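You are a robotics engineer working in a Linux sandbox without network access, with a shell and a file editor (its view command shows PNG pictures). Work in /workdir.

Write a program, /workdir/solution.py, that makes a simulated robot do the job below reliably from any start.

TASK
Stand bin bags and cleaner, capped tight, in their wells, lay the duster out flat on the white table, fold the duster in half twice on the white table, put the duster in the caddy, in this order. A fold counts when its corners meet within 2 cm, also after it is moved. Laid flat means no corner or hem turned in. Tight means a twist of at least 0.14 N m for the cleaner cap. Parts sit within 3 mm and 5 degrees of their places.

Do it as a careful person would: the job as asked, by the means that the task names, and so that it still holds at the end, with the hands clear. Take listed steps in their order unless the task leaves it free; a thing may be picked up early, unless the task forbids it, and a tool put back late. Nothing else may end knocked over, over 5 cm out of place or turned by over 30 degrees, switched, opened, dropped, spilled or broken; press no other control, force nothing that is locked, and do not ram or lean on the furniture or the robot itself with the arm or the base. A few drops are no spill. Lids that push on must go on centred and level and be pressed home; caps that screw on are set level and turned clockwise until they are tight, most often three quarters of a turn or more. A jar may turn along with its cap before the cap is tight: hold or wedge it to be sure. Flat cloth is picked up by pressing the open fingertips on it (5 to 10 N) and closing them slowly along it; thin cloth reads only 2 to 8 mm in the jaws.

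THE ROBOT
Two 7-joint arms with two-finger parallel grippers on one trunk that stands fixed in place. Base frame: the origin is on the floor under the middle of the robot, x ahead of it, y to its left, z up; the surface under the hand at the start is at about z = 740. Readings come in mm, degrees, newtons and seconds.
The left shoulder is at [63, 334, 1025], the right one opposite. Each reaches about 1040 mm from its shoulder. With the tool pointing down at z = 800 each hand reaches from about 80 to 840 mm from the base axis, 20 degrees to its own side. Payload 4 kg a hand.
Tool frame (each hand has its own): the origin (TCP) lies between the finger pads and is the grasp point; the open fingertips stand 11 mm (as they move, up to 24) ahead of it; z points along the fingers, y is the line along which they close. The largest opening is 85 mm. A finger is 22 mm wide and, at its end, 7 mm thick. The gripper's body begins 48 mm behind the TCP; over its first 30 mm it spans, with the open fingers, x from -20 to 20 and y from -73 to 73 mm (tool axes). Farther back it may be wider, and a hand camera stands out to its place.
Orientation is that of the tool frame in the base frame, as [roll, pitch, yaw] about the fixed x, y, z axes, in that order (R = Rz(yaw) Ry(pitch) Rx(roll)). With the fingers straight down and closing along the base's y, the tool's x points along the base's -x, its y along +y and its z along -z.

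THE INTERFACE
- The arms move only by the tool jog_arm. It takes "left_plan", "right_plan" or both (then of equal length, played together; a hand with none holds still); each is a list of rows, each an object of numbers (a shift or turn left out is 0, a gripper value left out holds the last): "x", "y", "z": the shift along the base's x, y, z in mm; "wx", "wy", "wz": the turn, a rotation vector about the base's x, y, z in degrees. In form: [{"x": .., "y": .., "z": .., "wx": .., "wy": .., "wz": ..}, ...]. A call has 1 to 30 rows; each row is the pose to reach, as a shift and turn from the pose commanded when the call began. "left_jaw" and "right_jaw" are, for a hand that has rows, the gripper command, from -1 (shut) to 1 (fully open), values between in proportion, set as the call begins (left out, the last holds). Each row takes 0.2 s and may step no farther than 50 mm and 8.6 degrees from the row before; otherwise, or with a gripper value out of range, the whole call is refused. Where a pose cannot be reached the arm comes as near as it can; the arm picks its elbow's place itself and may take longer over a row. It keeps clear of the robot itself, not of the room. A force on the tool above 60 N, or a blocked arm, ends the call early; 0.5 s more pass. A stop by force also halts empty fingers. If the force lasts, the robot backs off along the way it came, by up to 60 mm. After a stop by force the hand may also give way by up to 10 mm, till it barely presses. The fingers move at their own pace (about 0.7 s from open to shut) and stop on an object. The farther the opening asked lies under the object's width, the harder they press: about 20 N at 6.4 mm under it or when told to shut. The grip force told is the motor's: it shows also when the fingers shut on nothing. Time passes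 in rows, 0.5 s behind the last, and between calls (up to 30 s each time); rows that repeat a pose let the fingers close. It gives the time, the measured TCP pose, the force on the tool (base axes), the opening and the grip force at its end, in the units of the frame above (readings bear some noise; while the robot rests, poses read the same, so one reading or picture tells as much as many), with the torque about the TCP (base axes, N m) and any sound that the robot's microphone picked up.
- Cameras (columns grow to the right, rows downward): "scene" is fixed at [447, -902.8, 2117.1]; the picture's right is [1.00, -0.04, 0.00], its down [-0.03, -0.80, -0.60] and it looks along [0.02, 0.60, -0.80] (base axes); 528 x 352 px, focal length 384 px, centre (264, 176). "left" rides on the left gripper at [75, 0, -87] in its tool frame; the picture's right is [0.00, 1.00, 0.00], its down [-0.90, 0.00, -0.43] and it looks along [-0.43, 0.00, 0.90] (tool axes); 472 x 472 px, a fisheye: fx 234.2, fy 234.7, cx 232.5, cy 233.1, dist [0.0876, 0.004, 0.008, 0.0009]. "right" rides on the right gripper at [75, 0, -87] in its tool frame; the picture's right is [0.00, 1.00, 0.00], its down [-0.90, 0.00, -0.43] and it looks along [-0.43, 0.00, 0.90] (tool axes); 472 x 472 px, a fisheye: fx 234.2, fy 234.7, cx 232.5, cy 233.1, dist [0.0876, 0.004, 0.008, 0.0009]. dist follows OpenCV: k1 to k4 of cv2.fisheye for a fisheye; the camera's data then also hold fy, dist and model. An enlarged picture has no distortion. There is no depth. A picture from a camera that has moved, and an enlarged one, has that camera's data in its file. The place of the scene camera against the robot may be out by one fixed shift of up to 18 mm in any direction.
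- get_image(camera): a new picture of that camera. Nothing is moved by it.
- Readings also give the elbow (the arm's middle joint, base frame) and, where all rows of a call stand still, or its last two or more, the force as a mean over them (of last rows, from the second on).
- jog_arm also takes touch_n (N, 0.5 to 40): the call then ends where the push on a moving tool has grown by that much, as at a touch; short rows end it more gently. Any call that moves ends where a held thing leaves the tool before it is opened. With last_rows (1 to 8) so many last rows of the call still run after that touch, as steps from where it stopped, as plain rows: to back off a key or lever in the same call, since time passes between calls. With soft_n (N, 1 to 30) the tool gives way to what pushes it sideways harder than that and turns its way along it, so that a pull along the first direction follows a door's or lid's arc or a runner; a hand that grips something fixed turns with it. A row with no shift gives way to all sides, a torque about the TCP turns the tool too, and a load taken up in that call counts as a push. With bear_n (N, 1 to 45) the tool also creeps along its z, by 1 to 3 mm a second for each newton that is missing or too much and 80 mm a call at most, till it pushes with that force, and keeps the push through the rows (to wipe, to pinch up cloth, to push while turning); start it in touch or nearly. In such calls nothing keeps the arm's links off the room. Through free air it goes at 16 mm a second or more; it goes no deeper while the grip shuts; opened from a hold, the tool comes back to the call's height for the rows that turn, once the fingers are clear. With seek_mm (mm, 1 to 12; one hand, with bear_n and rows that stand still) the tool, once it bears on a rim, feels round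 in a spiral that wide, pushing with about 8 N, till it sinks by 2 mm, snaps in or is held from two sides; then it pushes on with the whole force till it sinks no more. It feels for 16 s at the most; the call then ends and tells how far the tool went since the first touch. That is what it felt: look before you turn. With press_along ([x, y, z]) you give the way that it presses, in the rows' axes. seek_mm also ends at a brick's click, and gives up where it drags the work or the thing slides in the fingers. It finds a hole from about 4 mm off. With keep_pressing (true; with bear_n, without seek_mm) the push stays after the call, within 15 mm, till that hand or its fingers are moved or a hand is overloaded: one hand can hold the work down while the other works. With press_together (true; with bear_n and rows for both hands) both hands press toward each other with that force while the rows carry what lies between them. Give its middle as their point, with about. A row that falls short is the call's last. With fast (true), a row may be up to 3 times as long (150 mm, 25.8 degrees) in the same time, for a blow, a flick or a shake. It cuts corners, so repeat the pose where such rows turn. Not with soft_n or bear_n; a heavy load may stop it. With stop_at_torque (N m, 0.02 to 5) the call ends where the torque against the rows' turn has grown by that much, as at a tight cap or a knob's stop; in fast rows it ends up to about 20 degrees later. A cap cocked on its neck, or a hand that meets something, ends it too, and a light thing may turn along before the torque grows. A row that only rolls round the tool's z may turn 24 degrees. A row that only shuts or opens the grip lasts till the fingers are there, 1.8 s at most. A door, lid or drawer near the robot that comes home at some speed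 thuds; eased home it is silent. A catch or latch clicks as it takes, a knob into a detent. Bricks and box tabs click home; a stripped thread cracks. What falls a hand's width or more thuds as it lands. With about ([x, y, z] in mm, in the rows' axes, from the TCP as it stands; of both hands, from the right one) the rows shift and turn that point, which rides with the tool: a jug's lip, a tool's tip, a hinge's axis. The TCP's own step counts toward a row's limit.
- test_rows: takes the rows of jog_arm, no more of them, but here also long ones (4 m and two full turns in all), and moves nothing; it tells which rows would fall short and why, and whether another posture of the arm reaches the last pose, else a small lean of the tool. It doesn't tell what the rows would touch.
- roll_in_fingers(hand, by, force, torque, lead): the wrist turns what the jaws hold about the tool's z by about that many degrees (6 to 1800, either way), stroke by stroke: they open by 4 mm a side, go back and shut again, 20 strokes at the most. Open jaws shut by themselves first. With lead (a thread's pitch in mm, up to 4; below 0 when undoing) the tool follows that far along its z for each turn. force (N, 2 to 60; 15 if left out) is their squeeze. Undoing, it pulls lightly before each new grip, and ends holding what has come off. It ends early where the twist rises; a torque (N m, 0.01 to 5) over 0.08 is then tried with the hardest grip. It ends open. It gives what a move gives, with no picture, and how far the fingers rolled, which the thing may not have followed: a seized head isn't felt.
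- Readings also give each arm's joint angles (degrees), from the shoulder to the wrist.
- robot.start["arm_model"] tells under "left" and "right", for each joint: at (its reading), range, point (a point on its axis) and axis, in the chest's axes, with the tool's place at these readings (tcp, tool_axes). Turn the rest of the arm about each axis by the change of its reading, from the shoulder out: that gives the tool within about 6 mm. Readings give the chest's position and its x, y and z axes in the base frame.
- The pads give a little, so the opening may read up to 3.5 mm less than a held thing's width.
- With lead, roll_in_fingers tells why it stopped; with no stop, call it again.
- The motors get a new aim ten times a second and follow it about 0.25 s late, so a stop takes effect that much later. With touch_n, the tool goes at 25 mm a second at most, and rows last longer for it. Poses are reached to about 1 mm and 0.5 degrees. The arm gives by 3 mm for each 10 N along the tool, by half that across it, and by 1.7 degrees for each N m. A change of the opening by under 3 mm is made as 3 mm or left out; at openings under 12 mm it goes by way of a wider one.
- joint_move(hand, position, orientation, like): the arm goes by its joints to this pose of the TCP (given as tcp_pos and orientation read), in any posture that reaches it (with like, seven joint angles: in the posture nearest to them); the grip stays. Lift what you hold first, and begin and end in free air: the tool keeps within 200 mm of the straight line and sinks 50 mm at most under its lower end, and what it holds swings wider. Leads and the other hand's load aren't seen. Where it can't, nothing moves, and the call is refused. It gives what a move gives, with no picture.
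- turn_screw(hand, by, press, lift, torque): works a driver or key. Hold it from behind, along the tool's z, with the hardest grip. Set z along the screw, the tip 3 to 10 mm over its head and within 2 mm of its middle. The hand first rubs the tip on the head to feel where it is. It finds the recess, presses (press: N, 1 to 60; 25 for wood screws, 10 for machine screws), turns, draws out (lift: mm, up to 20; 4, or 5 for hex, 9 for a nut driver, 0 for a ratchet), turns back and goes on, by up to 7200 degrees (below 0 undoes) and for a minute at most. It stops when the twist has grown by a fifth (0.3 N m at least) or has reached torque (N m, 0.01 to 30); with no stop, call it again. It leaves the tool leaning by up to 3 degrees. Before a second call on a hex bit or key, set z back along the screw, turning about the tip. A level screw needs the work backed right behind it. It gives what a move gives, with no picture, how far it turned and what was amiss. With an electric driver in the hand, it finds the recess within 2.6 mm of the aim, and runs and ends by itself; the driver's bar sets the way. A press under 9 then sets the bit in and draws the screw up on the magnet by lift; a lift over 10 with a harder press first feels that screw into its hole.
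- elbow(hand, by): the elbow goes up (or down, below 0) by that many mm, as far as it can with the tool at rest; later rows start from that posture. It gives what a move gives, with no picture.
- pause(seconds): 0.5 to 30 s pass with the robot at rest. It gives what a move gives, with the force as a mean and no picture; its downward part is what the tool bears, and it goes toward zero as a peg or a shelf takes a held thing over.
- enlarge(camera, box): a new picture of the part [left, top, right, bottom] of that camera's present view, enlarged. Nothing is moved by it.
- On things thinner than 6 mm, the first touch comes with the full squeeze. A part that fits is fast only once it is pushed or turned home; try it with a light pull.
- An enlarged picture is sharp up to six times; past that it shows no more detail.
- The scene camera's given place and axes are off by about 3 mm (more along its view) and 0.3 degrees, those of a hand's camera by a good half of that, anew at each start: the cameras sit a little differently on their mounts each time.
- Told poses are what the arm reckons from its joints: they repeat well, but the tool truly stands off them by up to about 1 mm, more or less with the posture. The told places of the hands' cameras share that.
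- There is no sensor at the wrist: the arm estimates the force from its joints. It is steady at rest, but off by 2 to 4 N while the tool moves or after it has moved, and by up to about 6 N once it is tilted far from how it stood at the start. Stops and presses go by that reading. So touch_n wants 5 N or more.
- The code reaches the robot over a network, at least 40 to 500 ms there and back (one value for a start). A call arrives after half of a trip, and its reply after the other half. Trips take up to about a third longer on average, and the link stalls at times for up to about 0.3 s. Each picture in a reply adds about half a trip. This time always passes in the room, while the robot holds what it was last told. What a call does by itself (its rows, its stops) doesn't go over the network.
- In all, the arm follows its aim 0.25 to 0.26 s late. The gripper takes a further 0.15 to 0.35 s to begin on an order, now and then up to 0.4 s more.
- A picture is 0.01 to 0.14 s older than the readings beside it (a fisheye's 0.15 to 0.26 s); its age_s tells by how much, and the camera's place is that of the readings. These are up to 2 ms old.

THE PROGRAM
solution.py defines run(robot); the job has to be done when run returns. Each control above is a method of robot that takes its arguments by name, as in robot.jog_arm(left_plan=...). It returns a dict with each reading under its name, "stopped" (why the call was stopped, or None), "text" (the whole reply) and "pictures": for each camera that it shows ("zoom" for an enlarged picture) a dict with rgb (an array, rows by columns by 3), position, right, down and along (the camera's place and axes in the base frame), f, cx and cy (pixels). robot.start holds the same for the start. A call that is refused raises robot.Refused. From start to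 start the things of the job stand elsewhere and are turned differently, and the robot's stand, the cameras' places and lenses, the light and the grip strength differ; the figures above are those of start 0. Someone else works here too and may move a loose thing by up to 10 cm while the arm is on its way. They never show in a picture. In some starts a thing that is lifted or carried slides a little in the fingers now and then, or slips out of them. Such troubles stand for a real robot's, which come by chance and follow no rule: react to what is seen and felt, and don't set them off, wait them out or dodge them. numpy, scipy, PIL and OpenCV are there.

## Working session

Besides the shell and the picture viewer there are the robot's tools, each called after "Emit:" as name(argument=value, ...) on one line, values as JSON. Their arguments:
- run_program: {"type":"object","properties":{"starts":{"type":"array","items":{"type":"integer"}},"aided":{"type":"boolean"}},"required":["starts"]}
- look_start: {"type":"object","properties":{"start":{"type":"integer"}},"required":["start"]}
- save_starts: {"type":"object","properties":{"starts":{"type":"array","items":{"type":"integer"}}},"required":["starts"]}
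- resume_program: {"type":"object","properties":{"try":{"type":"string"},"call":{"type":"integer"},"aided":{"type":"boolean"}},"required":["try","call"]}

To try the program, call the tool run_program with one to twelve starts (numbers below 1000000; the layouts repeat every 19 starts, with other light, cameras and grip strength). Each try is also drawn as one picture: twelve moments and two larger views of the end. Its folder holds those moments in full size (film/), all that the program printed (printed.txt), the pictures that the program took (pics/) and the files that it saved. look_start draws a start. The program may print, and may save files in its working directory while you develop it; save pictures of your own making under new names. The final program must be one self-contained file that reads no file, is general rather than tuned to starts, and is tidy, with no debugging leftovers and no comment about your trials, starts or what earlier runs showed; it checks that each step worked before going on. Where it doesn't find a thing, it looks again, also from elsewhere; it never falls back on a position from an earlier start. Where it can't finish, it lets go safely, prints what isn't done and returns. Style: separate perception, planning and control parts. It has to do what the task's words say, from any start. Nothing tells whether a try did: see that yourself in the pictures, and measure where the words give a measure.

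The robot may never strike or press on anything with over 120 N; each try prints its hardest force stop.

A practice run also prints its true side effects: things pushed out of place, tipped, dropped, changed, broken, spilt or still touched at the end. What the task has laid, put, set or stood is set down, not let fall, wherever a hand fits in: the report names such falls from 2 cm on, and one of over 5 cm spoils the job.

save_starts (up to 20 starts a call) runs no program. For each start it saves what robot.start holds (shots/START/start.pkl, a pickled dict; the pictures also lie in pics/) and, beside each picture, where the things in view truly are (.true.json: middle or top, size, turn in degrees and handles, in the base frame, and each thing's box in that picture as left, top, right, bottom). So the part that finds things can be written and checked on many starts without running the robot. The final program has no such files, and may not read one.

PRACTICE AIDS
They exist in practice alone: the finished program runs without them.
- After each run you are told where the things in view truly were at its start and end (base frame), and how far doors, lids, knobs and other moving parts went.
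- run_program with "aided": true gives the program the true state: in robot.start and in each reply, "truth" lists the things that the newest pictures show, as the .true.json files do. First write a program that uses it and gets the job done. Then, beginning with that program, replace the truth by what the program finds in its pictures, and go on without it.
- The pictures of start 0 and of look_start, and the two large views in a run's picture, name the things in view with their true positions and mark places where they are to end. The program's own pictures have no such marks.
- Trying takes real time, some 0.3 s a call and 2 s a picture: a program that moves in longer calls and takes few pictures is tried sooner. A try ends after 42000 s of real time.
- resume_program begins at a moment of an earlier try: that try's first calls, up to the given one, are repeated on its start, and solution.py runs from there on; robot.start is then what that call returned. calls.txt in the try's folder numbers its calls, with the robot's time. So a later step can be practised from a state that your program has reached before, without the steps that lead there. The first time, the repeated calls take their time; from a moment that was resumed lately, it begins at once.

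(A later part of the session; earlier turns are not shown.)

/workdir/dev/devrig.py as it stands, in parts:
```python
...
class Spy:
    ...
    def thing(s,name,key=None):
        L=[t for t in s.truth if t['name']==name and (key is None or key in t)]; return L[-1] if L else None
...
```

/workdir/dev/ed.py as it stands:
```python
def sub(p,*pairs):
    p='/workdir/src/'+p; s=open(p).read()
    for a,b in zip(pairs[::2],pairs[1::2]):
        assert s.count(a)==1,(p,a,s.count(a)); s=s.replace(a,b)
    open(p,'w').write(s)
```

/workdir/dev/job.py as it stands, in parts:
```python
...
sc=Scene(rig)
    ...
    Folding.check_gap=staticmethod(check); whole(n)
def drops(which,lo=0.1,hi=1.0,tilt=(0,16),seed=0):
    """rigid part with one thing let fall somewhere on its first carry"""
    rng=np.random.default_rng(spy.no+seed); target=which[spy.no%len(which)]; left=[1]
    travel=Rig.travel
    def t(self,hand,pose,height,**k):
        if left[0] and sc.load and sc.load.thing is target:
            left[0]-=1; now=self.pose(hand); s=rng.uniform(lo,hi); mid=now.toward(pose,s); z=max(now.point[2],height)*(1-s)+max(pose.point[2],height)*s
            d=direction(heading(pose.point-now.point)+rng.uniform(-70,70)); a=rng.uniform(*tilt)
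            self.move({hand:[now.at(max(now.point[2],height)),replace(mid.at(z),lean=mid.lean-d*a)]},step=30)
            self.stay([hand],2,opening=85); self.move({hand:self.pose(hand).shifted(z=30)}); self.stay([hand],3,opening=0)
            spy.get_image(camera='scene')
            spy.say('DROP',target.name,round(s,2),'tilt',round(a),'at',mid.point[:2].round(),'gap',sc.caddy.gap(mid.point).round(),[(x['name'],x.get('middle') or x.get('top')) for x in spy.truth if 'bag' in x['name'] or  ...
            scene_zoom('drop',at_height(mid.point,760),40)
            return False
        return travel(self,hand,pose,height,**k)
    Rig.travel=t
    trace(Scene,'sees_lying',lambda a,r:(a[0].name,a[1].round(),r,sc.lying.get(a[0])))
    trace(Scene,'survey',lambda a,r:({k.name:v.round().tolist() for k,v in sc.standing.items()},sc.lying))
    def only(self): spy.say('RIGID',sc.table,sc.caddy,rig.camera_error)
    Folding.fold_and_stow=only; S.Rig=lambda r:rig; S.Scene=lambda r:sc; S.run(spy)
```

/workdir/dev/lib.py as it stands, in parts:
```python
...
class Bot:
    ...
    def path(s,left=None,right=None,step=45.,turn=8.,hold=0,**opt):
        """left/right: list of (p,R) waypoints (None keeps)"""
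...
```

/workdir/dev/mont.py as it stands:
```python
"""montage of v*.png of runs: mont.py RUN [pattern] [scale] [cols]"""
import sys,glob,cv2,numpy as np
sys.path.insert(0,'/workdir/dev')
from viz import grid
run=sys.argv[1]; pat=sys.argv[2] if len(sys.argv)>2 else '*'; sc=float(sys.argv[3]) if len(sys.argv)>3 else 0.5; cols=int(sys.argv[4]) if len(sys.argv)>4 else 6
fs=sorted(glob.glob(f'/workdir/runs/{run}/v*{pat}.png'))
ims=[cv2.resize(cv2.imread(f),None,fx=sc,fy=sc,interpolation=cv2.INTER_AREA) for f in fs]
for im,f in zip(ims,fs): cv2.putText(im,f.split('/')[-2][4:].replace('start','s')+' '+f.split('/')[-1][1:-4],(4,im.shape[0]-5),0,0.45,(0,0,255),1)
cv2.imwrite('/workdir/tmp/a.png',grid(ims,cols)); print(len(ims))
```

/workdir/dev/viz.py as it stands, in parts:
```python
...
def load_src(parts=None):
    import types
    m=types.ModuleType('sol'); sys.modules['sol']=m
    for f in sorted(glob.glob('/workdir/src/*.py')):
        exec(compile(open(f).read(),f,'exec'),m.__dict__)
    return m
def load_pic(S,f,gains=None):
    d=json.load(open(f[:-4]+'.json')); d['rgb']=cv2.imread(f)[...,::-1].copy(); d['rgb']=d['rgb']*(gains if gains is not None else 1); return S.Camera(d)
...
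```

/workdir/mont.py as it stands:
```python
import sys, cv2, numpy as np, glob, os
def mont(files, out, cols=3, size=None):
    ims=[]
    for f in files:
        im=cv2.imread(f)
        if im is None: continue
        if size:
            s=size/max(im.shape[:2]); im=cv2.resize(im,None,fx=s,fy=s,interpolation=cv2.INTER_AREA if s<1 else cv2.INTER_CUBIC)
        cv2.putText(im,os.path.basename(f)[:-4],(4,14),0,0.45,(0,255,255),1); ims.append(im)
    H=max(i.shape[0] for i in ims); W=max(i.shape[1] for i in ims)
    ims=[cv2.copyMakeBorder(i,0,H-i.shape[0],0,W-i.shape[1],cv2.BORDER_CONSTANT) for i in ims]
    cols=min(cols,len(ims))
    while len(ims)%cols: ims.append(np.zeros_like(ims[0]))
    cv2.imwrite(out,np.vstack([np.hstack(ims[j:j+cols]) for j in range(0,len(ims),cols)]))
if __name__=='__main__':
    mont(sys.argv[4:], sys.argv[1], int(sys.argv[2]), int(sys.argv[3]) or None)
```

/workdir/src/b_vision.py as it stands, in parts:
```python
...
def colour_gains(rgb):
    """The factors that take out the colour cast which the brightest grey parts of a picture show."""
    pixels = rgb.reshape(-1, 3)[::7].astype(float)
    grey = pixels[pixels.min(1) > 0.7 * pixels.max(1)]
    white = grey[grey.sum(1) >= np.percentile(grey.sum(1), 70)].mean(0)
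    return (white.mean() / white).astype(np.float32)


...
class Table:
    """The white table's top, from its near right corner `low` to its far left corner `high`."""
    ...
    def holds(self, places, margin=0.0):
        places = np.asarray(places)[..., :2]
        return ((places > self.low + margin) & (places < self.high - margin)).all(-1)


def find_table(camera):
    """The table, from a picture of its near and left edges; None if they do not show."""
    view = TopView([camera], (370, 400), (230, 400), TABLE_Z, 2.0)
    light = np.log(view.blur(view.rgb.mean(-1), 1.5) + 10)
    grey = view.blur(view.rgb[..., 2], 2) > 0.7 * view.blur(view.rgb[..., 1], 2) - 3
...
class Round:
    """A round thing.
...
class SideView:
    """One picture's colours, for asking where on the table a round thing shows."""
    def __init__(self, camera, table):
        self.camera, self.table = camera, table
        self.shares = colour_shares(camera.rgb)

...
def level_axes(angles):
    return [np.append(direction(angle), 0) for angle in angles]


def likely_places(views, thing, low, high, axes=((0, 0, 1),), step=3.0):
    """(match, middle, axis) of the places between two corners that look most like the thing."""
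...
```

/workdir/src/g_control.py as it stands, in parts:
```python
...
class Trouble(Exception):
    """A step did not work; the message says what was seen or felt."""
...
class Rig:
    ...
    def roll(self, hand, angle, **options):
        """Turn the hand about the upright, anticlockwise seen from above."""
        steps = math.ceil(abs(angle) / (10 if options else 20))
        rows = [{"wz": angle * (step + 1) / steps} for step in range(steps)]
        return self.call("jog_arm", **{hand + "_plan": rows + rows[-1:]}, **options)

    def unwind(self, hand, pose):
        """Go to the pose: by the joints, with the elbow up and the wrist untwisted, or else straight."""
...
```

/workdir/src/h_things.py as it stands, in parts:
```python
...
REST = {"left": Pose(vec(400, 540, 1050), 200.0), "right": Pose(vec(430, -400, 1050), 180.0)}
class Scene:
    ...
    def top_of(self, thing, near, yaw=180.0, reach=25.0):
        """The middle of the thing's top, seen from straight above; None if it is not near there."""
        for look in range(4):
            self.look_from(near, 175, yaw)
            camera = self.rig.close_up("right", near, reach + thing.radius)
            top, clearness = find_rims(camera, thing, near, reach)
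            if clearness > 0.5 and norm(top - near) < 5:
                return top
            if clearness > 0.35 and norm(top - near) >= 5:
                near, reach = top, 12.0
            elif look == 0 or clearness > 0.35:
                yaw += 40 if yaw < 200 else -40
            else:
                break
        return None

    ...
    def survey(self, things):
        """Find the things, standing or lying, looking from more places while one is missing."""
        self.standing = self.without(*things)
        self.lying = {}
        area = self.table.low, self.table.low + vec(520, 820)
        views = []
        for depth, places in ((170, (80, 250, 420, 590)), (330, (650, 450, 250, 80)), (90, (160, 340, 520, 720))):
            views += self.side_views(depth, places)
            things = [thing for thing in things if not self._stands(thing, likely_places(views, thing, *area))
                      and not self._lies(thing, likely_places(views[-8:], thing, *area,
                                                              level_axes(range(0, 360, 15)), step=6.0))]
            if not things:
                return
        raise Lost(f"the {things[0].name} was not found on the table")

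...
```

```bash
cd /workdir; cat > dev/dropsum.sh <<'E'
cd /workdir; for d in runs/$1_start*; do echo "== $d"; grep -v "^    c" $d/log.txt | grep -v "Done: find\|RIGID\|Done: see" | sed 's/array//g; s/np.float64//g; s/Round(name=\([^,]*\),[^:]*:/\1:/g' | awk '/DROP/{p=1} p' | cut -c1-210; done
python3 mont.py tmp/m.png 4 380 $(ls runs/$1_start*/v*_drop.png)
E
sh dev/dropsum.sh 093
```

```text
== runs/093_start1301
== runs/093_start1302
[45 t=81 r=49] DROP bin bag roll 0.75 tilt 4 at [ 392. -387.] gap 0.0 [('order fifteen bag', None), ('order thirteen bag', None), ('cleaner bottle', None), ('bin bag roll', None), ('cleaner cap', None)]
[48 t=84 r=51] Trouble: the bin bag roll is not between the fingers.
[91 t=148 r=101] sees_lying ('bin bag roll', ([ 504., -240.,  758.]), True, (([ 508.25, -248.75,  758.  ]), ([ 0.98768834, -0.15643447,  0.        ])))
[91 t=148 r=101] survey ({'cleaner bottle': [284.0, -453.0, 880.0], 'cleaner cap': [278.0, -383.0, 761.0]}, {'bin bag roll': (([ 508.25, -248.75,  758.  ]), ([ 0.98768834, -0.15643447,  0.        ]))})
[103 t=187 r=128] Trouble: the fingers did not close on the fallen bin bag roll.
[150 t=256 r=189] sees_lying ('bin bag roll', ([ 510., -258.,  758.]), True, (([ 505., -261.,  758.]), ([ 0.99939083, -0.0348995 ,  0.        ])))
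[150 t=256 r=189] survey ({'cleaner bottle': [284.0, -453.0, 880.0], 'cleaner cap': [278.0, -383.0, 761.0]}, {'bin bag roll': (([ 505., -261.,  758.]), ([ 0.99939083, -0.0348995 ,  0.        ]))})
[155 t=268 r=197] Trouble: the bin bag roll is not between the fingers.
[202 t=340 r=260] sees_lying ('bin bag roll', ([ 432., -198.,  758.]), False, None)
[204 t=343 r=262] sees_lying ('bin bag roll', ([ 510., -246.,  758.]), True, (([ 508.125, -264.25 ,  758.   ]), ([ 0.99862953, -0.05233596,  0.        ])))
[204 t=343 r=262] survey ({'cleaner bottle': [284.0, -453.0, 880.0], 'cleaner cap': [278.0, -383.0, 761.0]}, {'bin bag roll': (([ 508.125, -264.25 ,  758.   ]), ([ 0.99862953, -0.05233596,  0.        ]))})
[213 t=364 r=278] sees_lying ('bin bag roll', ([ 278., -188.,  758.]), True, (([ 277.25      , -192.17559814,  758.        ]), ([-0.01745241, -0.9998477 ,  0.        ])))
[248 t=436 r=335] Done: stand the bin bags in their well.
[351 t=648 r=554] Done: cap the cleaner tight.
[374 t=688 r=583] Done: stand the cleaner in its well.
[374 t=688 r=583] Done: lay the duster out, fold it twice and put it in the caddy.
== runs/093_start1303
[169 t=310 r=256] DROP capped cleaner 0.83 tilt 1 at [ 633. -310.] gap 0.0 [('order thirteen bag', None), ('cleaner bottle', None), ('bin bag roll', None), ('cleaner cap', None)]
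[172 t=313 r=258] Trouble: the capped cleaner is not between the fingers.
[193 t=340 r=283] sees_lying ('capped cleaner', ([ 652., -180.,  765.]), True, (([ 639.65, -223.6 ,  765.  ]), ([0.08715574, 0.9961947 , 0.        ])))
[193 t=340 r=283] survey ({'bin bag roll': [565.0, -432.0, 864.0]}, {'capped cleaner': (([ 639.65, -223.6 ,  765.  ]), ([0.08715574, 0.9961947 , 0.        ]))})
[202 t=365 r=303] sees_lying ('capped cleaner', ([432., -20., 765.]), True, (([430.16666667, -18.91666667, 765.        ]), ([0.01745241, 0.9998477 , 0.        ])))
[235 t=435 r=363] Done: stand the cleaner in its well.
[235 t=435 r=363] Done: lay the duster out, fold it twice and put it in the caddy.
== runs/093_start1304
[45 t=82 r=50] DROP bin bag roll 0.61 tilt 12 at [ 469. -228.] gap 0.0 [('order thirteen bag', None), ('cleaner bottle', None), ('bin bag roll', None), ('cleaner cap', None)]
[48 t=85 r=52] Trouble: the bin bag roll is not between the fingers.
[63 t=106 r=71] sees_lying ('bin bag roll', ([ 552., -240.,  758.]), True, (([ 553., -233.,  758.]), ([1., 0., 0.])))
[63 t=106 r=71] survey ({'cleaner bottle': [398.0, -343.0, 880.0], 'cleaner cap': [348.0, -13.0, 761.0]}, {'bin bag roll': (([ 553., -233.,  758.]), ([1., 0., 0.]))})
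[72 t=130 r=83] sees_lying ('bin bag roll', ([420.,  79., 758.]), True, (([410.33333333,  79.75      , 758.        ]), ([-1.596594e-16, -1.000000e+00,  0.000000e+00])))
[104 t=195 r=123] Done: stand the bin bags in their well.
[207 t=393 r=314] Done: cap the cleaner tight.
[230 t=433 r=350] Done: stand the cleaner in its well.
[230 t=433 r=350] Done: lay the duster out, fold it twice and put it in the caddy.
== runs/093_start1305
[163 t=295 r=241] DROP capped cleaner 1.0 tilt 4 at [ 622. -406.] gap 0.0 [('order fifteen bag', None), ('cleaner bottle', None), ('bin bag roll', None), ('cleaner cap', None), ('order thirteen bag', None)]
[166 t=298 r=243] Trouble: the capped cleaner is not between the fingers.
[195 t=335 r=276] sees_lying ('capped cleaner', ([ 480., -408.,  765.]), True, (([ 520.        , -408.51111111,  765.        ]), ([-0.99862953,  0.05233596,  0.        ])))
[195 t=335 r=276] survey ({'bin bag roll': [516.0, -482.0, 864.0]}, {'capped cleaner': (([ 520.        , -408.51111111,  765.        ]), ([-0.99862953,  0.05233596,  0.        ]))})
[212 t=377 r=316] sees_lying ('capped cleaner', ([420., -70., 765.]), True, (([419.125     , -79.62496948, 765.        ]), ([-0.01745241,  0.9998477 ,  0.        ])))
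[246 t=445 r=374] Done: stand the cleaner in its well.
[246 t=445 r=374] Done: lay the duster out, fold it twice and put it in the caddy.
== runs/093_start1306
[43 t=76 r=47] DROP bin bag roll 0.54 tilt 9 at [ 500. -274.] gap 9.0 [('order thirteen bag', None), ('cleaner bottle', None), ('bin bag roll', None), ('cleaner cap', None)]
[46 t=78 r=49] Trouble: the bin bag roll is not between the fingers.
[69 t=108 r=74] sees_lying ('bin bag roll', ([ 418., -246.,  758.]), True, (([ 418.33333333, -245.        ,  758.        ]), ([-0.9781476 ,  0.20791169,  0.        ])))
[69 t=108 r=74] survey ({'cleaner bottle': [392.0, -382.0, 880.0], 'cleaner cap': [428.0, -498.0, 761.0]}, {'bin bag roll': (([ 418.33333333, -245.        ,  758.        ]), ([-0.9781476 ,  0.20791169,  0.     
[78 t=130 r=86] sees_lying ('bin bag roll', ([432., -20., 758.]), True, (([432.66666667, -16.25      , 758.        ]), ([6.24754174e-17, 1.00000000e+00, 0.00000000e+00])))
[108 t=192 r=126] Done: stand the bin bags in their well.
[208 t=377 r=317] Done: cap the cleaner tight.
[229 t=414 r=350] Done: stand the cleaner in its well.
[229 t=414 r=350] Done: lay the duster out, fold it twice and put it in the caddy.
== runs/093_start1307
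[167 t=321 r=263] DROP capped cleaner 0.87 tilt 7 at [ 691. -286.] gap 0.0 [('order fifteen bag', None), ('order thirteen bag', None), ('cleaner bottle', None), ('bin bag roll', None), ('cleaner cap', None)]
[170 t=324 r=265] Trouble: the capped cleaner is not between the fingers.
[197 t=361 r=299] sees_lying ('capped cleaner', ([ 600., -218.,  765.]), True, (([ 598.5, -226.1,  765. ]), ([-0.99254615,  0.12186934,  0.        ])))
[197 t=361 r=299] survey ({'bin bag roll': [616.0, -382.0, 864.0]}, {'capped cleaner': (([ 598.5, -226.1,  765. ]), ([-0.99254615,  0.12186934,  0.        ]))})
[206 t=384 r=318] sees_lying ('capped cleaner', ([482.,  31., 765.]), True, (([484.16666667,  35.66666667, 765.        ]), ([-0.01745241,  0.9998477 ,  0.        ])))
[242 t=459 r=379] Done: stand the cleaner in its well.
[242 t=459 r=379] Done: lay the duster out, fold it twice and put it in the caddy.
== runs/093_start1308
[43 t=77 r=46] DROP bin bag roll 0.94 tilt 13 at [ 605. -365.] gap 0.0 [('order fifteen bag', None), ('order thirteen bag', None), ('cleaner bottle', None), ('bin bag roll', None), ('cleaner cap', None)]
[46 t=79 r=48] Trouble: the bin bag roll is not between the fingers.
[65 t=106 r=70] sees_lying ('bin bag roll', ([ 638., -286.,  758.]), True, (([ 634., -291.,  758.]), ([0.5      , 0.8660254, 0.       ])))
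[65 t=106 r=70] survey ({'cleaner bottle': [455.0, -404.0, 880.0], 'cleaner cap': [469.0, -298.0, 761.0]}, {'bin bag roll': (([ 634., -291.,  758.]), ([0.5      , 0.8660254, 0.       ]))})
[74 t=129 r=84] sees_lying ('bin bag roll', ([478., -80., 758.]), True, (([485.5, -74. , 758. ]), ([-0.01745241,  0.9998477 ,  0.        ])))
[104 t=192 r=125] Done: stand the bin bags in their well.
[206 t=379 r=318] Done: cap the cleaner tight.
[229 t=417 r=353] Done: stand the cleaner in its well.
[229 t=417 r=353] Done: lay the duster out, fold it twice and put it in the caddy.
== runs/093_start1309
[168 t=286 r=244] DROP capped cleaner 0.57 tilt 4 at [ 499. -188.] gap 0.0 [('order thirteen bag', None), ('cleaner bottle', None), ('bin bag roll', None), ('cleaner cap', None)]
[171 t=288 r=246] Trouble: the capped cleaner is not between the fingers.
[198 t=317 r=273] sees_lying ('capped cleaner', ([ 332., -140.,  765.]), True, (([ 329.57142857, -142.85714286,  765.        ]), ([-0.9945219 ,  0.10452846,  0.        ])))
[198 t=317 r=273] survey ({'bin bag roll': [465.0, -383.0, 864.0]}, {'capped cleaner': (([ 329.57142857, -142.85714286,  765.        ]), ([-0.9945219 ,  0.10452846,  0.        ]))})
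[207 t=339 r=290] sees_lying ('capped cleaner', ([ 328., -330.,  765.]), True, (([ 326.57142857, -330.60714286,  765.        ]), ([-1.9873808e-18,  1.0000000e+00,  0.0000000e+00])))
[242 t=412 r=353] Done: stand the cleaner in its well.
[242 t=412 r=353] Done: lay the duster out, fold it twice and put it in the caddy.
== runs/093_start1310
[43 t=78 r=46] DROP bin bag roll 0.59 tilt 4 at [ 467. -208.] gap 0.0 [('order fifteen bag', None), ('order thirteen bag', None), ('cleaner bottle', None), ('bin bag roll', None), ('cleaner cap', None)]
[46 t=80 r=48] Trouble: the bin bag roll is not between the fingers.
[61 t=101 r=68] sees_lying ('bin bag roll', ([ 544., -196.,  758.]), True, (([ 543., -200.,  758.]), ([1., 0., 0.])))
[61 t=101 r=68] survey ({'cleaner bottle': [392.0, -293.0, 880.0], 'cleaner cap': [363.0, -467.0, 761.0]}, {'bin bag roll': (([ 543., -200.,  758.]), ([1., 0., 0.]))})
[70 t=124 r=81] sees_lying ('bin bag roll', ([378.,  32., 758.]), True, (([382.66666667,  38.        , 758.        ]), ([-1.596594e-16, -1.000000e+00,  0.000000e+00])))
[100 t=184 r=121] Done: stand the bin bags in their well.
[200 t=386 r=333] Done: cap the cleaner tight.
[222 t=424 r=367] Done: stand the cleaner in its well.
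[222 t=424 r=367] Done: lay the duster out, fold it twice and put it in the caddy.
== runs/093_start1311
[187 t=314 r=265] DROP capped cleaner 0.86 tilt 6 at [ 640. -217.] gap 0.0 [('order fifteen bag', None), ('order thirteen bag', None), ('cleaner bottle', None), ('bin bag roll', None), ('cleaner cap', None)]
[190 t=316 r=267] Trouble: the capped cleaner is not between the fingers.
[217 t=348 r=296] sees_lying ('capped cleaner', ([ 566., -132.,  765.]), True, (([ 560.        , -141.09090909,  765.        ]), ([-0.97029573,  0.2419219 ,  0.        ])))
[217 t=348 r=296] survey ({'bin bag roll': [566.0, -331.0, 864.0]}, {'capped cleaner': (([ 560.        , -141.09090909,  765.        ]), ([-0.97029573,  0.2419219 ,  0.        ]))})
[226 t=371 r=317] sees_lying ('capped cleaner', ([430.,  20., 765.]), True, (([428.14285714,  19.10714286, 765.        ]), ([-1.9873808e-18,  1.0000000e+00,  0.0000000e+00])))
[260 t=437 r=371] Done: stand the cleaner in its well.
[260 t=437 r=371] Done: lay the duster out, fold it twice and put it in the caddy.
== runs/093_start1312
[45 t=85 r=49] DROP bin bag roll 0.59 tilt 14 at [ 404. -292.] gap 7.0 [('order fifteen bag', None), ('order thirteen bag', None), ('cleaner bottle', None), ('bin bag roll', None), ('cleaner cap', None)]
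[48 t=88 r=51] Trouble: the bin bag roll is not between the fingers.
[63 t=107 r=64] survey ({'cleaner bottle': [337.0, -506.0, 880.0], 'cleaner cap': [328.0, -226.0, 761.0], 'bin bag roll': [327.0, -139.0, 860.0]}, {})
[84 t=145 r=87] Done: stand the bin bags in their well.
[185 t=346 r=275] Done: cap the cleaner tight.
[195 t=366 r=289] Trouble: the capped cleaner is not between the fingers.
[210 t=388 r=311] sees_lying ('capped cleaner', ([ 554., -110.,  765.]), True, (([ 547.55555556, -106.55555556,  765.        ]), ([0.98480775, 0.17364818, 0.        ])))
[210 t=388 r=311] survey ({'bin bag roll': [466.0, -482.0, 864.0]}, {'capped cleaner': (([ 547.55555556, -106.55555556,  765.        ]), ([0.98480775, 0.17364818, 0.        ]))})
[219 t=412 r=330] sees_lying ('capped cleaner', ([ 328., -310.,  765.]), True, (([ 326.22222222, -309.4721917 ,  765.        ]), ([1.23860579e-17, 1.00000000e+00, 0.00000000e+00])))
[242 t=474 r=373] Trouble: the capped cleaner is not between the fingers.
[265 t=505 r=400] sees_lying ('capped cleaner', ([ 266., -218.,  765.]), True, (([ 267.125, -217.125,  765.   ]), ([-0.51503807,  0.8571673 ,  0.        ])))
[265 t=505 r=400] survey ({'bin bag roll': [466.0, -482.0, 864.0]}, {'capped cleaner': (([ 267.125, -217.125,  765.   ]), ([-0.51503807,  0.8571673 ,  0.        ]))})
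[274 t=530 r=419] sees_lying ('capped cleaner', ([ 328., -310.,  765.]), True, (([ 329.75      , -310.49996948,  765.        ]), ([0.01745241, 0.9998477 , 0.        ])))
[309 t=614 r=478] Done: stand the cleaner in its well.
[309 t=614 r=478] Done: lay the duster out, fold it twice and put it in the caddy.
```

View /workdir/tmp/m.png

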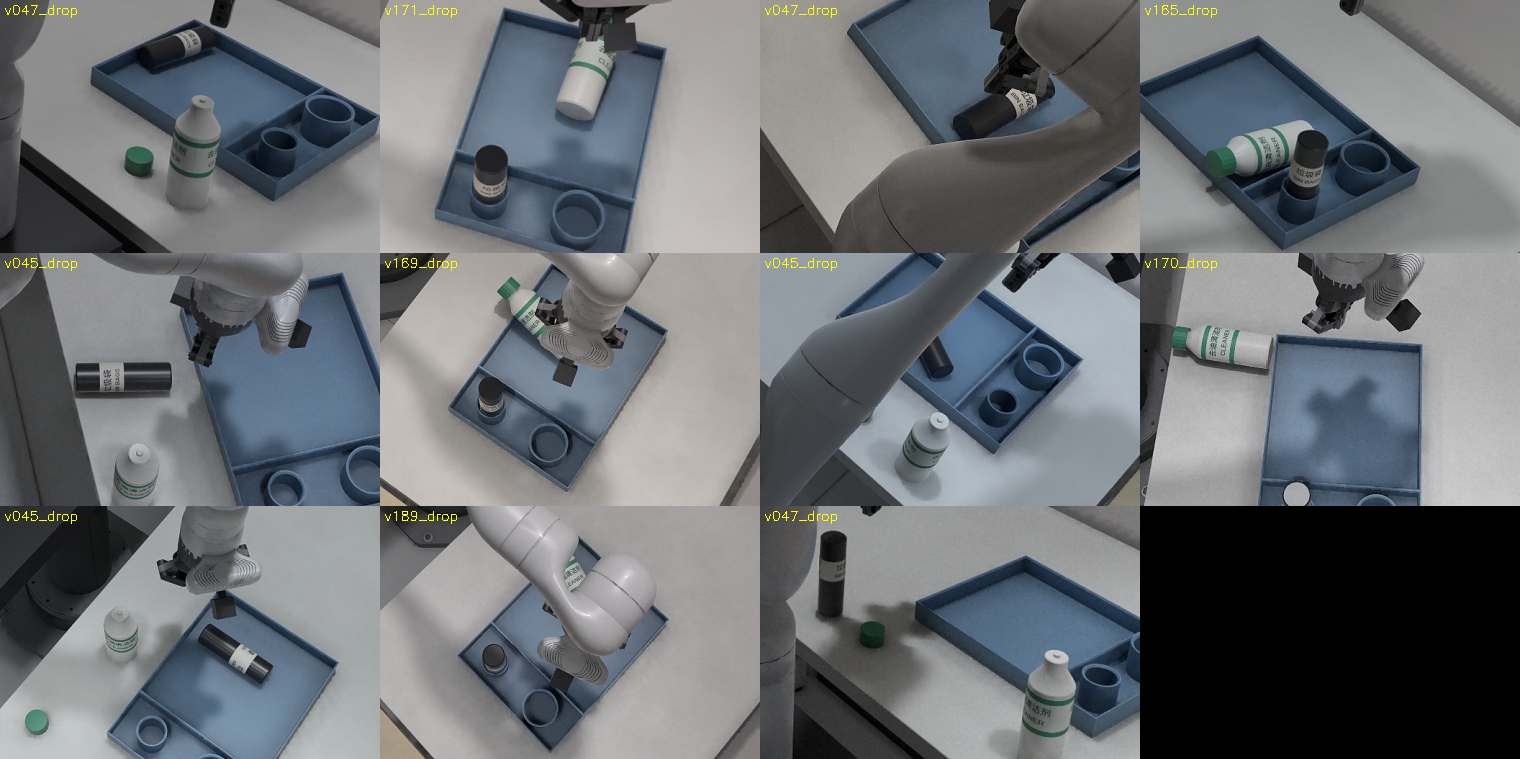

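```bash
cd /workdir; sed 's/ # .*//' runs/093_start1301/log.txt | cut -c1-230 | sed -n 18,70p; sed 's/ # .*//' runs/093_start1312/log.txt | cut -c1-250 | grep -B3 "not between"
```

```text
    c33 t=65.6 jog_arm right_jaw=0.46 |r n=8 p=[461.3,-120.3,894.8] f=[0.3,-0.5,0.0] tz=0.2 o=62.5 g=0.0 j=[7,33,-31,98,20,56,-15]
    c34 t=66.7 jog_arm  |r n=1 p=[461.2,-120.4,895.1] f=[0.3,-0.5,0.0] tz=0.2 o=62.5 g=0.2 j=[7,33,-31,98,20,56,-15]
    c35 t=69.8 jog_arm touch_n=10 |r n=2 p=[460.6,-120.1,837.9] f=[0.1,-0.4,0.0] tz=0.29 o=62.5 g=0.1 j=[8,38,-29,102,25,47,-20]
    c36 t=71.8 jog_arm right_jaw=-1.0 |r n=3 p=[460.7,-120.0,838.5] f=[0.1,-0.1,-0.1] tz=0.26 o=35.5 g=38.4 j=[9,38,-29,102,25,47,-20]
    c37 t=78.5 jog_arm  |r n=30 p=[508.1,-377.1,902.7] f=[0.0,-0.2,-0.7] tz=0.07 o=35.5 g=38.4 j=[-8,28,-3,98,1,54,-72]
    c38 t=80.3 jog_arm  |r n=5 p=[513.6,-406.2,902.6] f=[-0.4,0.4,-0.7] tz=0.21 o=35.5 g=38.4 j=[-9,29,1,97,-1,54,-79]
    c40 t=82.7 jog_arm  |r n=6 p=[515.8,-482.9,897.5] f=[0.5,0.3,0.1] tz=0.18 o=24.8 g=0.1 j=[-17,32,2,92,-1,56,-70] !! stopped in row 6 (right hand): the held thing left the tool; the commanded pose is now the measured one
    c41 t=84.4 jog_arm right_jaw=-0.18 |r n=2 p=[515.8,-482.9,897.4] f=[0.6,0.4,0.2] tz=0.17 o=34.8 g=0.0 j=[-17,32,2,92,-1,56,-70]
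[41 t=84 r=51] Trouble: the bin bag roll is not between the fingers.
    c42 t=85.8 jog_arm  |r n=3 p=[515.8,-483.1,960.3] f=[0.3,-0.6,-0.8] tz=0.11 o=34.8 g=0.0 j=[-17,28,3,86,-1,66,-70]
    c43 t=90.5 jog_arm right_jaw=1.0 |r n=15 p=[395.1,-579.4,973.0] f=[-0.9,-0.6,-0.3] tz=0.11 o=85.1 g=0.0 j=[-46,20,-13,97,5,64,31]
    c46 t=93.5 jog_arm right_jaw=1.0 |r n=7 p=[394.8,-410.0,973.1] f=[-0.2,-0.8,-0.6] tz=0.04 o=85.1 g=0.0 j=[-32,11,-21,109,4,60,9]
    c49 t=96.5 jog_arm right_jaw=1.0 |r n=7 p=[394.6,-239.9,973.0] f=[0.9,-1.1,0.3] tz=0.05 o=85.1 g=0.0 j=[-10,12,-29,109,7,60,-22]
    c52 t=99.6 jog_arm right_jaw=1.0 |r n=7 p=[396.0,-70.4,972.3] f=[0.3,-0.7,0.1] tz=0.14 o=85.1 g=0.0 j=[14,23,-33,96,14,65,-51]
    c55 t=103.2 jog_arm right_jaw=1.0 |r n=6 p=[305.3,-66.6,948.4] f=[-0.1,-1.6,-0.6] tz=0.21 o=85.1 g=0.0 j=[20,17,-34,109,11,57,-59]
    c57 t=106.4 jog_arm right_jaw=1.0 |r n=9 p=[323.3,-114.1,947.9] f=[1.0,-1.4,-0.3] tz=0.2 o=85.1 g=0.0 j=[4,16,-43,112,13,56,-14]
    c59 t=109.6 jog_arm right_jaw=1.0 |r n=9 p=[258.1,-83.7,948.2] f=[-0.7,-0.9,-0.1] tz=0.22 o=85.1 g=0.1 j=[18,12,-38,116,9,55,-61]
    c61 t=112.6 jog_arm right_jaw=1.0 |r n=9 p=[275.7,-132.2,948.2] f=[0.1,0.0,0.5] tz=0.17 o=85.1 g=0.1 j=[5,8,-41,120,6,54,-10]
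    c63 t=120.0 jog_arm right_jaw=1.0 |r n=10 p=[555.2,-9.6,972.7] f=[0.3,-0.6,-1.1] tz=0.06 o=85.1 g=0.0 j=[22,44,-24,58,17,81,-43]
    c66 t=123.2 jog_arm right_jaw=1.0 |r n=8 p=[555.2,-209.9,973.6] f=[0.1,-0.1,-0.1] tz=0.11 o=85.1 g=0.1 j=[-2,33,-26,78,14,72,-25]
    c69 t=126.5 jog_arm right_jaw=1.0 |r n=8 p=[554.5,-410.2,972.7] f=[0.0,-0.7,-0.8] tz=0.09 o=85.1 g=0.1 j=[-24,32,-25,81,13,70,-2]
    c72 t=129.5 jog_arm right_jaw=1.0 |r n=7 p=[554.8,-579.9,972.8] f=[-1.2,-0.6,-0.5] tz=0.01 o=85.1 g=0.1 j=[-39,39,-24,68,15,76,16]
    c75 t=135.1 jog_arm right_jaw=1.0 |r n=12 p=[521.8,-203.8,948.2] f=[-0.7,-1.1,0.7] tz=0.01 o=85.1 g=0.0 j=[-2,31,-26,87,14,66,-28]
    c77 t=138.3 jog_arm right_jaw=1.0 |r n=9 p=[539.6,-252.7,947.5] f=[-0.8,-0.4,-0.3] tz=0.17 o=85.1 g=0.1 j=[-13,34,-37,86,21,67,13]
    c79 t=141.7 jog_arm right_jaw=1.0 |r n=10 p=[306.3,-65.8,948.5] f=[-0.3,-1.0,0.4] tz=0.22 o=85.1 g=0.0 j=[27,16,-24,110,8,56,-55]
    c81 t=144.8 jog_arm right_jaw=1.0 |r n=9 p=[323.6,-114.8,948.2] f=[-0.4,-1.4,0.9] tz=0.15 o=85.1 g=0.0 j=[14,14,-29,113,8,56,-8]
    c83 t=147.7 jog_arm right_jaw=1.0 |r n=8 p=[258.2,-83.9,947.6] f=[0.3,-1.3,0.6] tz=0.14 o=85.1 g=0.1 j=[28,10,-27,117,6,54,-58]
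    c85 t=150.9 jog_arm right_jaw=1.0 |r n=9 p=[275.3,-131.5,948.1] f=[0.9,-0.8,0.9] tz=0.22 o=85.1 g=0.1 j=[17,7,-28,120,4,54,-7]
    c87 t=157.8 jog_arm right_jaw=1.0 |r n=9 p=[531.3,-204.8,930.5] f=[0.4,-0.9,-0.5] tz=0.24 o=85.1 g=0.1 j=[8,31,-11,88,6,62,-20]
[88 t=158 r=108] sees_lying ('bin bag roll', array([ 606., -204.,  758.]), False, None)
    c89 t=161.7 jog_arm right_jaw=1.0 |r n=12 p=[314.9,-499.7,973.5] f=[-1.2,-1.2,0.7] tz=0.14 o=85.1 g=0.1 j=[-31,5,3,116,0,59,34]
    c92 t=164.7 jog_arm right_jaw=1.0 |r n=7 p=[315.1,-319.3,973.3] f=[0.1,-0.9,0.5] tz=0.15 o=85.1 g=0.2 j=[-12,-2,-14,123,0,59,-1]
    c95 t=167.7 jog_arm right_jaw=1.0 |r n=7 p=[315.1,-140.2,972.6] f=[-1.1,-1.6,0.0] tz=0.12 o=85.1 g=0.0 j=[9,8,-31,114,5,59,-42]
    c98 t=170.9 jog_arm right_jaw=1.0 |r n=8 p=[314.5,60.0,973.2] f=[0.4,-1.2,0.7] tz=0.12 o=85.1 g=0.0 j=[36,29,-33,87,16,69,-72]
    c101 t=176.6 jog_arm right_jaw=1.0 |r n=9 p=[224.8,-165.0,947.8] f=[1.1,-1.2,0.8] tz=0.14 o=85.1 g=0.1 j=[10,-2,-34,128,-1,53,-42]
    c103 t=179.5 jog_arm right_jaw=1.0 |r n=8 p=[242.7,-213.6,948.3] f=[-1.0,-1.0,0.0] tz=0.3 o=85.1 g=0.0 j=[8,-5,-22,131,-2,54,11]
    c105 t=181.7 jog_arm right_jaw=1.0 |r n=4 p=[218.3,-214.4,948.0] f=[-1.5,-1.3,1.2] tz=0.23 o=85.1 g=0.1 j=[9,-8,-22,133,-4,54,11]
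    c107 t=184.9 jog_arm right_jaw=1.0 |r n=10 p=[521.9,-203.7,947.6] f=[-0.1,-0.7,-0.3] tz=0.22 o=85.1 g=0.0 j=[8,29,-11,88,6,64,-20]
    c109 t=187.7 jog_arm right_jaw=1.0 |r n=8 p=[539.7,-253.0,948.0] f=[0.1,-0.9,0.6] tz=0.1 o=85.1 g=0.2 j=[-4,31,-21,86,12,65,21]
    c111 t=191.1 jog_arm right_jaw=1.0 |r n=10 p=[305.5,-65.0,948.1] f=[-0.6,0.5,0.6] tz=0.14 o=85.1 g=0.0 j=[43,14,-5,110,2,56,-49]
    c113 t=194.1 jog_arm right_jaw=1.0 |r n=9 p=[324.2,-114.7,948.5] f=[-0.4,-1.2,-0.7] tz=0.21 o=85.1 g=0.1 j=[31,12,-9,113,2,55,-1]
[114 t=194 r=139] survey RAISED the bin bag roll was not found on the table
[114 t=194 r=139] Trouble: the bin bag roll was not found on the table.
    c115 t=199.3 jog_arm  |r n=1 p=[323.9,-114.7,959.6] f=[-0.6,-0.3,0.3] tz=0.06 o=85.1 g=0.0 j=[31,11,-9,112,2,58,-1]
[115 t=199 r=142] Stopped, since the bin bag roll was not found on the table. Not done: stand the bin bags in their well; cap the cleaner tight; stand the cleaner in its well; lay the duster out, fold it twice and put it in the ca
    c116 t=200.3 jog_arm right_jaw=1.0 |r n=1 p=[323.9,-114.7,959.6] f=[-0.6,-0.3,0.3] tz=0.06 o=85.1 g=0.0 j=[31,11,-9,112,2,58,-1]
    c117 t=203.5 joint_move hand=right |r n=0 p=[429.9,-401.0,1049.7] f=[-1.2,0.3,-0.9] tz=0.1 o=85.1 g=0.1 j=[-16,10,-6,94,1,76,10]
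    c44 t=85.0 jog_arm right_jaw=-1.0 |r n=3 p=[347.6,-185.1,932.8] f=[-0.4,-0.6,-0.6] tz=-0.04 o=0.0 g=17.3 j=[2,9,-25,122,2,46,-13]
[45 t=85 r=49] DROP bin bag roll 0.59 tilt 14 at [ 404. -292.] gap 7.0 [('order fifteen bag', None), ('order thirteen bag', None), ('cleaner bottle', None), ('bin bag roll', None), ('cleaner cap', None)]
    c48 t=88.0 jog_arm right_jaw=-0.76 |r n=2 p=[347.6,-185.1,932.8] f=[-0.3,-0.6,-0.6] tz=-0.04 o=10.0 g=0.1 j=[2,9,-25,122,2,46,-13]
[48 t=88 r=51] Trouble: the bin bag roll is not between the fingers.
--
    c193 t=361.7 jog_arm right_jaw=-1.0 |r n=3 p=[411.3,-107.1,890.3] f=[-0.9,0.5,0.8] tz=0.12 o=34.0 g=21.1 j=[20,27,-17,105,10,50,-11]
    c194 t=364.6 jog_arm  |r n=21 p=[492.3,-258.4,955.5] f=[-0.5,-0.2,1.7] tz=0.0 o=0.0 g=15.7 j=[8,23,-1,96,0,62,-40] !! heard: thud | stopped in row 12 (right hand): the held thing left the tool; the commanded pose is now the measured one
    c195 t=366.2 jog_arm right_jaw=-0.76 |r n=2 p=[492.1,-258.7,955.4] f=[-0.5,-0.2,0.9] tz=-0.02 o=10.0 g=0.0 j=[8,23,-1,96,0,62,-40]
[195 t=366 r=289] Trouble: the capped cleaner is not between the fingers.
--
    c240 t=469.9 jog_arm right_jaw=-1.0 |r n=3 p=[327.0,-299.9,890.3] f=[-0.6,0.0,0.6] tz=0.11 o=33.6 g=20.9 j=[-114,-44,-81,129,-48,68,58]
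    c241 t=471.7 jog_arm  |r n=17 p=[369.6,-319.1,954.1] f=[-1.2,0.7,1.7] tz=0.07 o=0.0 g=16.8 j=[-119,-46,-76,116,-44,81,42] !! heard: thud | stopped in row 6 (right hand): the held thing left the tool; the commanded pose is now the measured one
    c242 t=473.5 jog_arm right_jaw=-0.76 |r n=2 p=[369.5,-319.2,954.1] f=[-1.5,0.0,1.3] tz=0.06 o=10.0 g=0.0 j=[-119,-45,-76,116,-44,81,42]
[242 t=474 r=373] Trouble: the capped cleaner is not between the fingers.
```

View /workdir/runs/093_start1301/film.png

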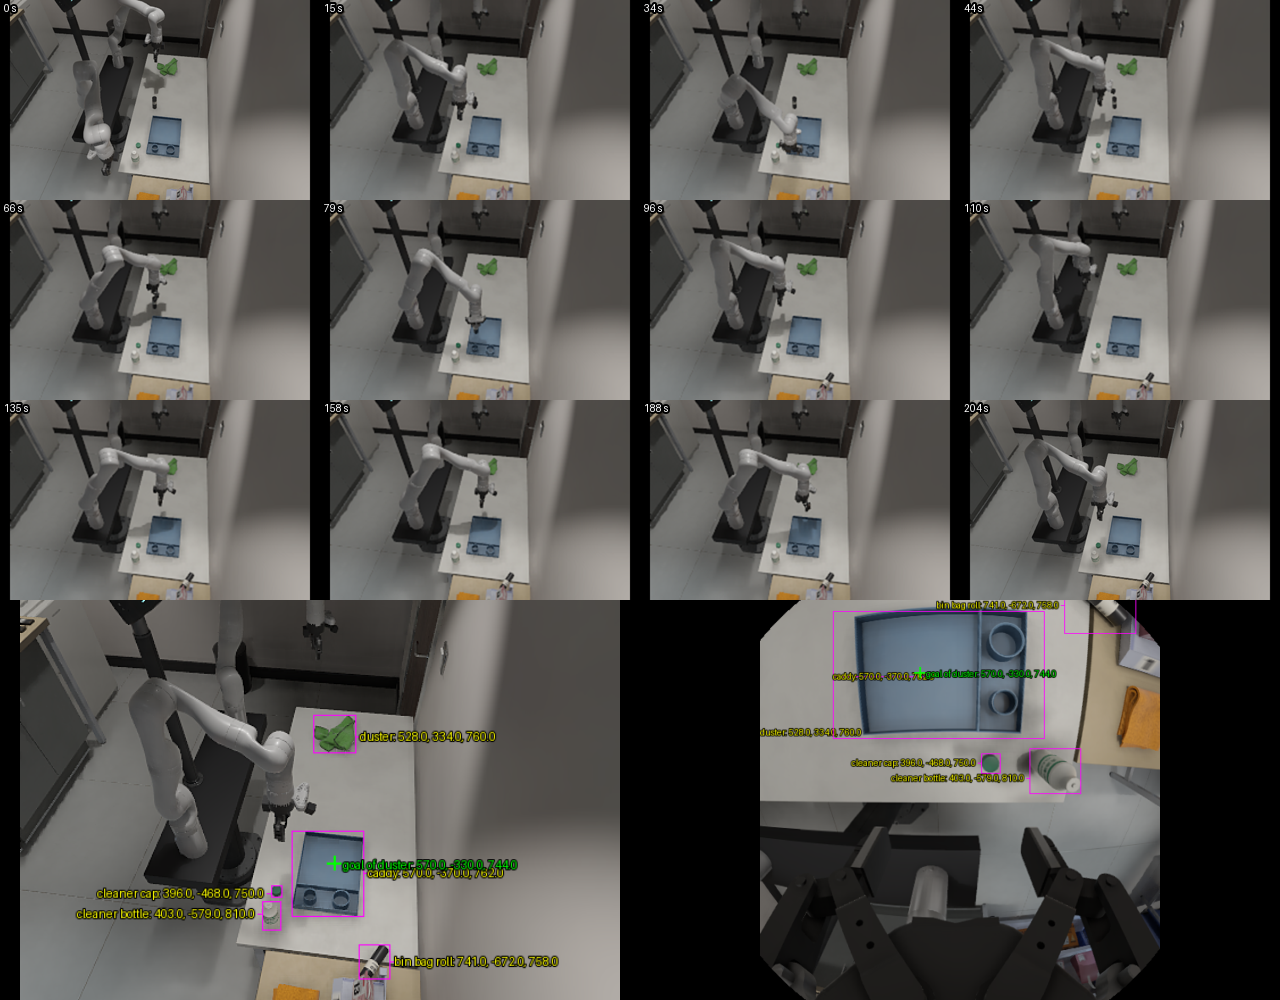

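```bash
cd /workdir; cat > tmp/e.py <<'E'
import sys; sys.path.insert(0,'dev')
from ed import sub
sub('b_vision.py','''        return ((places > self.low + margin) & (places < self.high - margin)).all(-1)
''','''        return ((places > self.low + margin) & (places < self.high - margin)).all(-1)

    @property
    def with_neighbour(self):
        """The top together with the nearest strip of the table to its right, onto which a thing can roll."""
        return Table(self.low - vec(0, 90), self.high)
''')
sub('b_vision.py','''        self.camera, self.table = camera, table
''','''        self.camera, self.table = camera, table.with_neighbour
''')
sub('h_things.py','''        area = self.table.low, self.table.low + vec(520, 820)
''','''        area = self.table.with_neighbour.low, self.table.low + vec(540, 880)
''')
sub('h_things.py','tries=5','tries=8')
sub('h_things.py','''            else:
                return top
        raise Trouble(f"the {thing.name} could not be stood up")''','''            else:
                return top
            self.rig.unwind("right", REST["right"])
        raise Trouble(f"the {thing.name} could not be stood up")''')
E
python3 tmp/e.py
cat > tmp/t1.py <<'E'
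import sys; sys.path.insert(0,'dev')
from viz import *
S=load_src()
d='runs/093_start1301/pics/'
fs=sorted(glob.glob(d+'*_zoom.png')); print([f[-12:-9] for f in fs])
g=S.colour_gains(cv2.imread(sorted(glob.glob(d+'*_right.png'))[1])[...,::-1])
T=S.Table(np.array([300,-660.]),np.array([880,540.]))
cams=[load_pic(S,f,g) for f in fs]
side=[c for c in cams if abs(c.position[2]-1060)<6]; print(len(side))
for k in range(0,len(side),8):
    views=[S.SideView(c,T) for c in side[k:k+8]]
    for ax,st in ((((0,0,1),),3.),(S.level_axes(range(0,360,15)),6.)):
        print([(round(m,2),p.round().tolist()) for m,p,a in S.likely_places(views,S.ROLL,T.with_neighbour.low,T.low+[540,880],ax,st)][:4])
E
python3 tmp/t1.py
```

```text
['011', '014', '017', '019', '020', '023', '024', '027', '028', '030', '031', '034', '036', '039', '041', '051', '058', '059', '061', '062', '065', '066', '068', '069', '072', '074', '077', '079', '082', '083', '085', '086', '089', '090', '092', '093', '096', '098', '100', '103', '105', '107', '110', '112', '113', '115', '116', '119', '120', '122', '123', '126', '128', '130', '132', '135', '137', '139']
33
[(0.5, [459.0, -123.0, 800.0]), (0.32, [378.0, -63.0, 800.0]), (0.31, [333.0, -87.0, 800.0])]
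[(0.25, [462.0, -102.0, 758.0]), (0.21, [444.0, -168.0, 758.0]), (0.21, [456.0, -168.0, 758.0]), (0.2, [426.0, -138.0, 758.0])]
[(0.21, [453.0, -261.0, 800.0]), (0.19, [384.0, -549.0, 800.0]), (0.17, [486.0, -672.0, 800.0])]
[(0.15, [402.0, -258.0, 758.0]), (0.13, [474.0, -222.0, 758.0]), (0.13, [402.0, -258.0, 758.0]), (0.12, [456.0, -216.0, 758.0])]
[(0.33, [594.0, -204.0, 800.0]), (0.2, [642.0, -3.0, 800.0]), (0.2, [648.0, -225.0, 800.0])]
[(0.29, [738.0, -666.0, 758.0]), (0.26, [606.0, -204.0, 758.0]), (0.21, [738.0, -672.0, 758.0]), (0.19, [708.0, -678.0, 758.0])]
[(0.33, [300.0, -159.0, 800.0]), (0.26, [348.0, -150.0, 800.0]), (0.21, [708.0, -630.0, 800.0])]
[(0.29, [738.0, -678.0, 758.0]), (0.18, [684.0, -690.0, 758.0]), (0.17, [696.0, -690.0, 758.0]), (0.16, [696.0, -726.0, 758.0])]
[(0.22, [315.0, 69.0, 800.0]), (0.21, [354.0, 63.0, 800.0]), (0.13, [300.0, 96.0, 800.0])]
[(0.13, [306.0, 78.0, 758.0]), (0.13, [312.0, 90.0, 758.0]), (0.12, [306.0, 78.0, 758.0]), (0.12, [390.0, 54.0, 758.0])]
```

```bash
cd /workdir; python3 - <<'E'
s=open('dev/job.py').read()
s=s.replace("def drops(which,lo=0.1,hi=1.0,tilt=(0,16),seed=0):","def drops(which,lo=0.1,hi=1.0,tilt=(0,16),seed=0,skip=0):")
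s=s.replace("left=[1]\n    travel","left=[1+skip]\n    travel")
s=s.replace("""        if left[0] and sc.load and sc.load.thing is target:
            left[0]-=1; now""","""        if left[0]>1 and sc.load and sc.load.thing is target: left[0]-=1
        elif left[0] and sc.load and sc.load.thing is target:
            left[0]-=1; now""")
s=s.replace(""",[(x['name'],x.get('middle') or x.get('top')) for x in spy.truth if 'bag' in x['name'] or 'cleaner' in x['name']])""",")")
open('dev/job.py','w').write(s)
E
cat > tmp/trials.py <<'E'
exec(open('/workdir/dev/job.py').read())
if spy.no==1301: drops([None])
elif spy.no<1325: drops([ROLL,CAPPED],0.3,1.0,(0,8),skip=1)
else: drops([BOTTLE,CAP],0.1,1.0,(0,25))
E
```

```text
(no output)
```

Emit:
resume_program(try="093_start1301", call=42, aided=true)

```text
start 1301: the program ran to its end; ended at 556 s after 239 calls; force stops 0; side effects: none; picture: runs/094_start1301/film.png
truly, at the start (base frame, mm): cleaner bottle middle [403.0, -579.0, 810.0], turned 79.0 degrees; bin bag roll middle [461.0, -120.0, 800.0], turned 59.0 degrees; cleaner cap middle [396.0, -468.0, 750.0], turned 100.0 degrees; duster middle [528.0, 334.0, 760.0], its own corners [[417.0, 393.0, 757.0], [498.0, 238.0, 746.0], [514.0, 267.0, 793.0], [601.0, 467.0, 743.0]], 33% lying open; white table top [590.0, -60.0, 740.0], turned -90.0 degrees; caddy top [570.0, -330.0, 744.0], turned -90.0 degrees; rag middle [521.0, -829.0, 752.0], its own corners [[475.0, -764.0, 743.0], [470.0, -775.0, 749.0], [448.0, -780.0, 743.0], [463.0, -769.0, 758.0]], 31% lying open; order thirteen bag middle [710.0, -800.0, 868.0], turned -87.0 degrees
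truly, at the end (base frame, mm): cleaner bottle middle [621.0, -482.0, 814.0], turned -40.0 degrees; bin bag roll middle [516.0, -482.0, 804.0], turned 103.0 degrees; cleaner cap middle [621.0, -482.0, 881.0], turned -50.0 degrees; duster middle [528.0, 334.0, 760.0], its own corners [[417.0, 393.0, 757.0], [498.0, 238.0, 746.0], [514.0, 267.0, 793.0], [601.0, 467.0, 743.0]], 33% lying open; white table top [590.0, -60.0, 740.0], turned -90.0 degrees; caddy top [570.0, -330.0, 744.0], turned -90.0 degrees; caddy middle [570.0, -370.0, 762.0], turned -90.0 degrees
```

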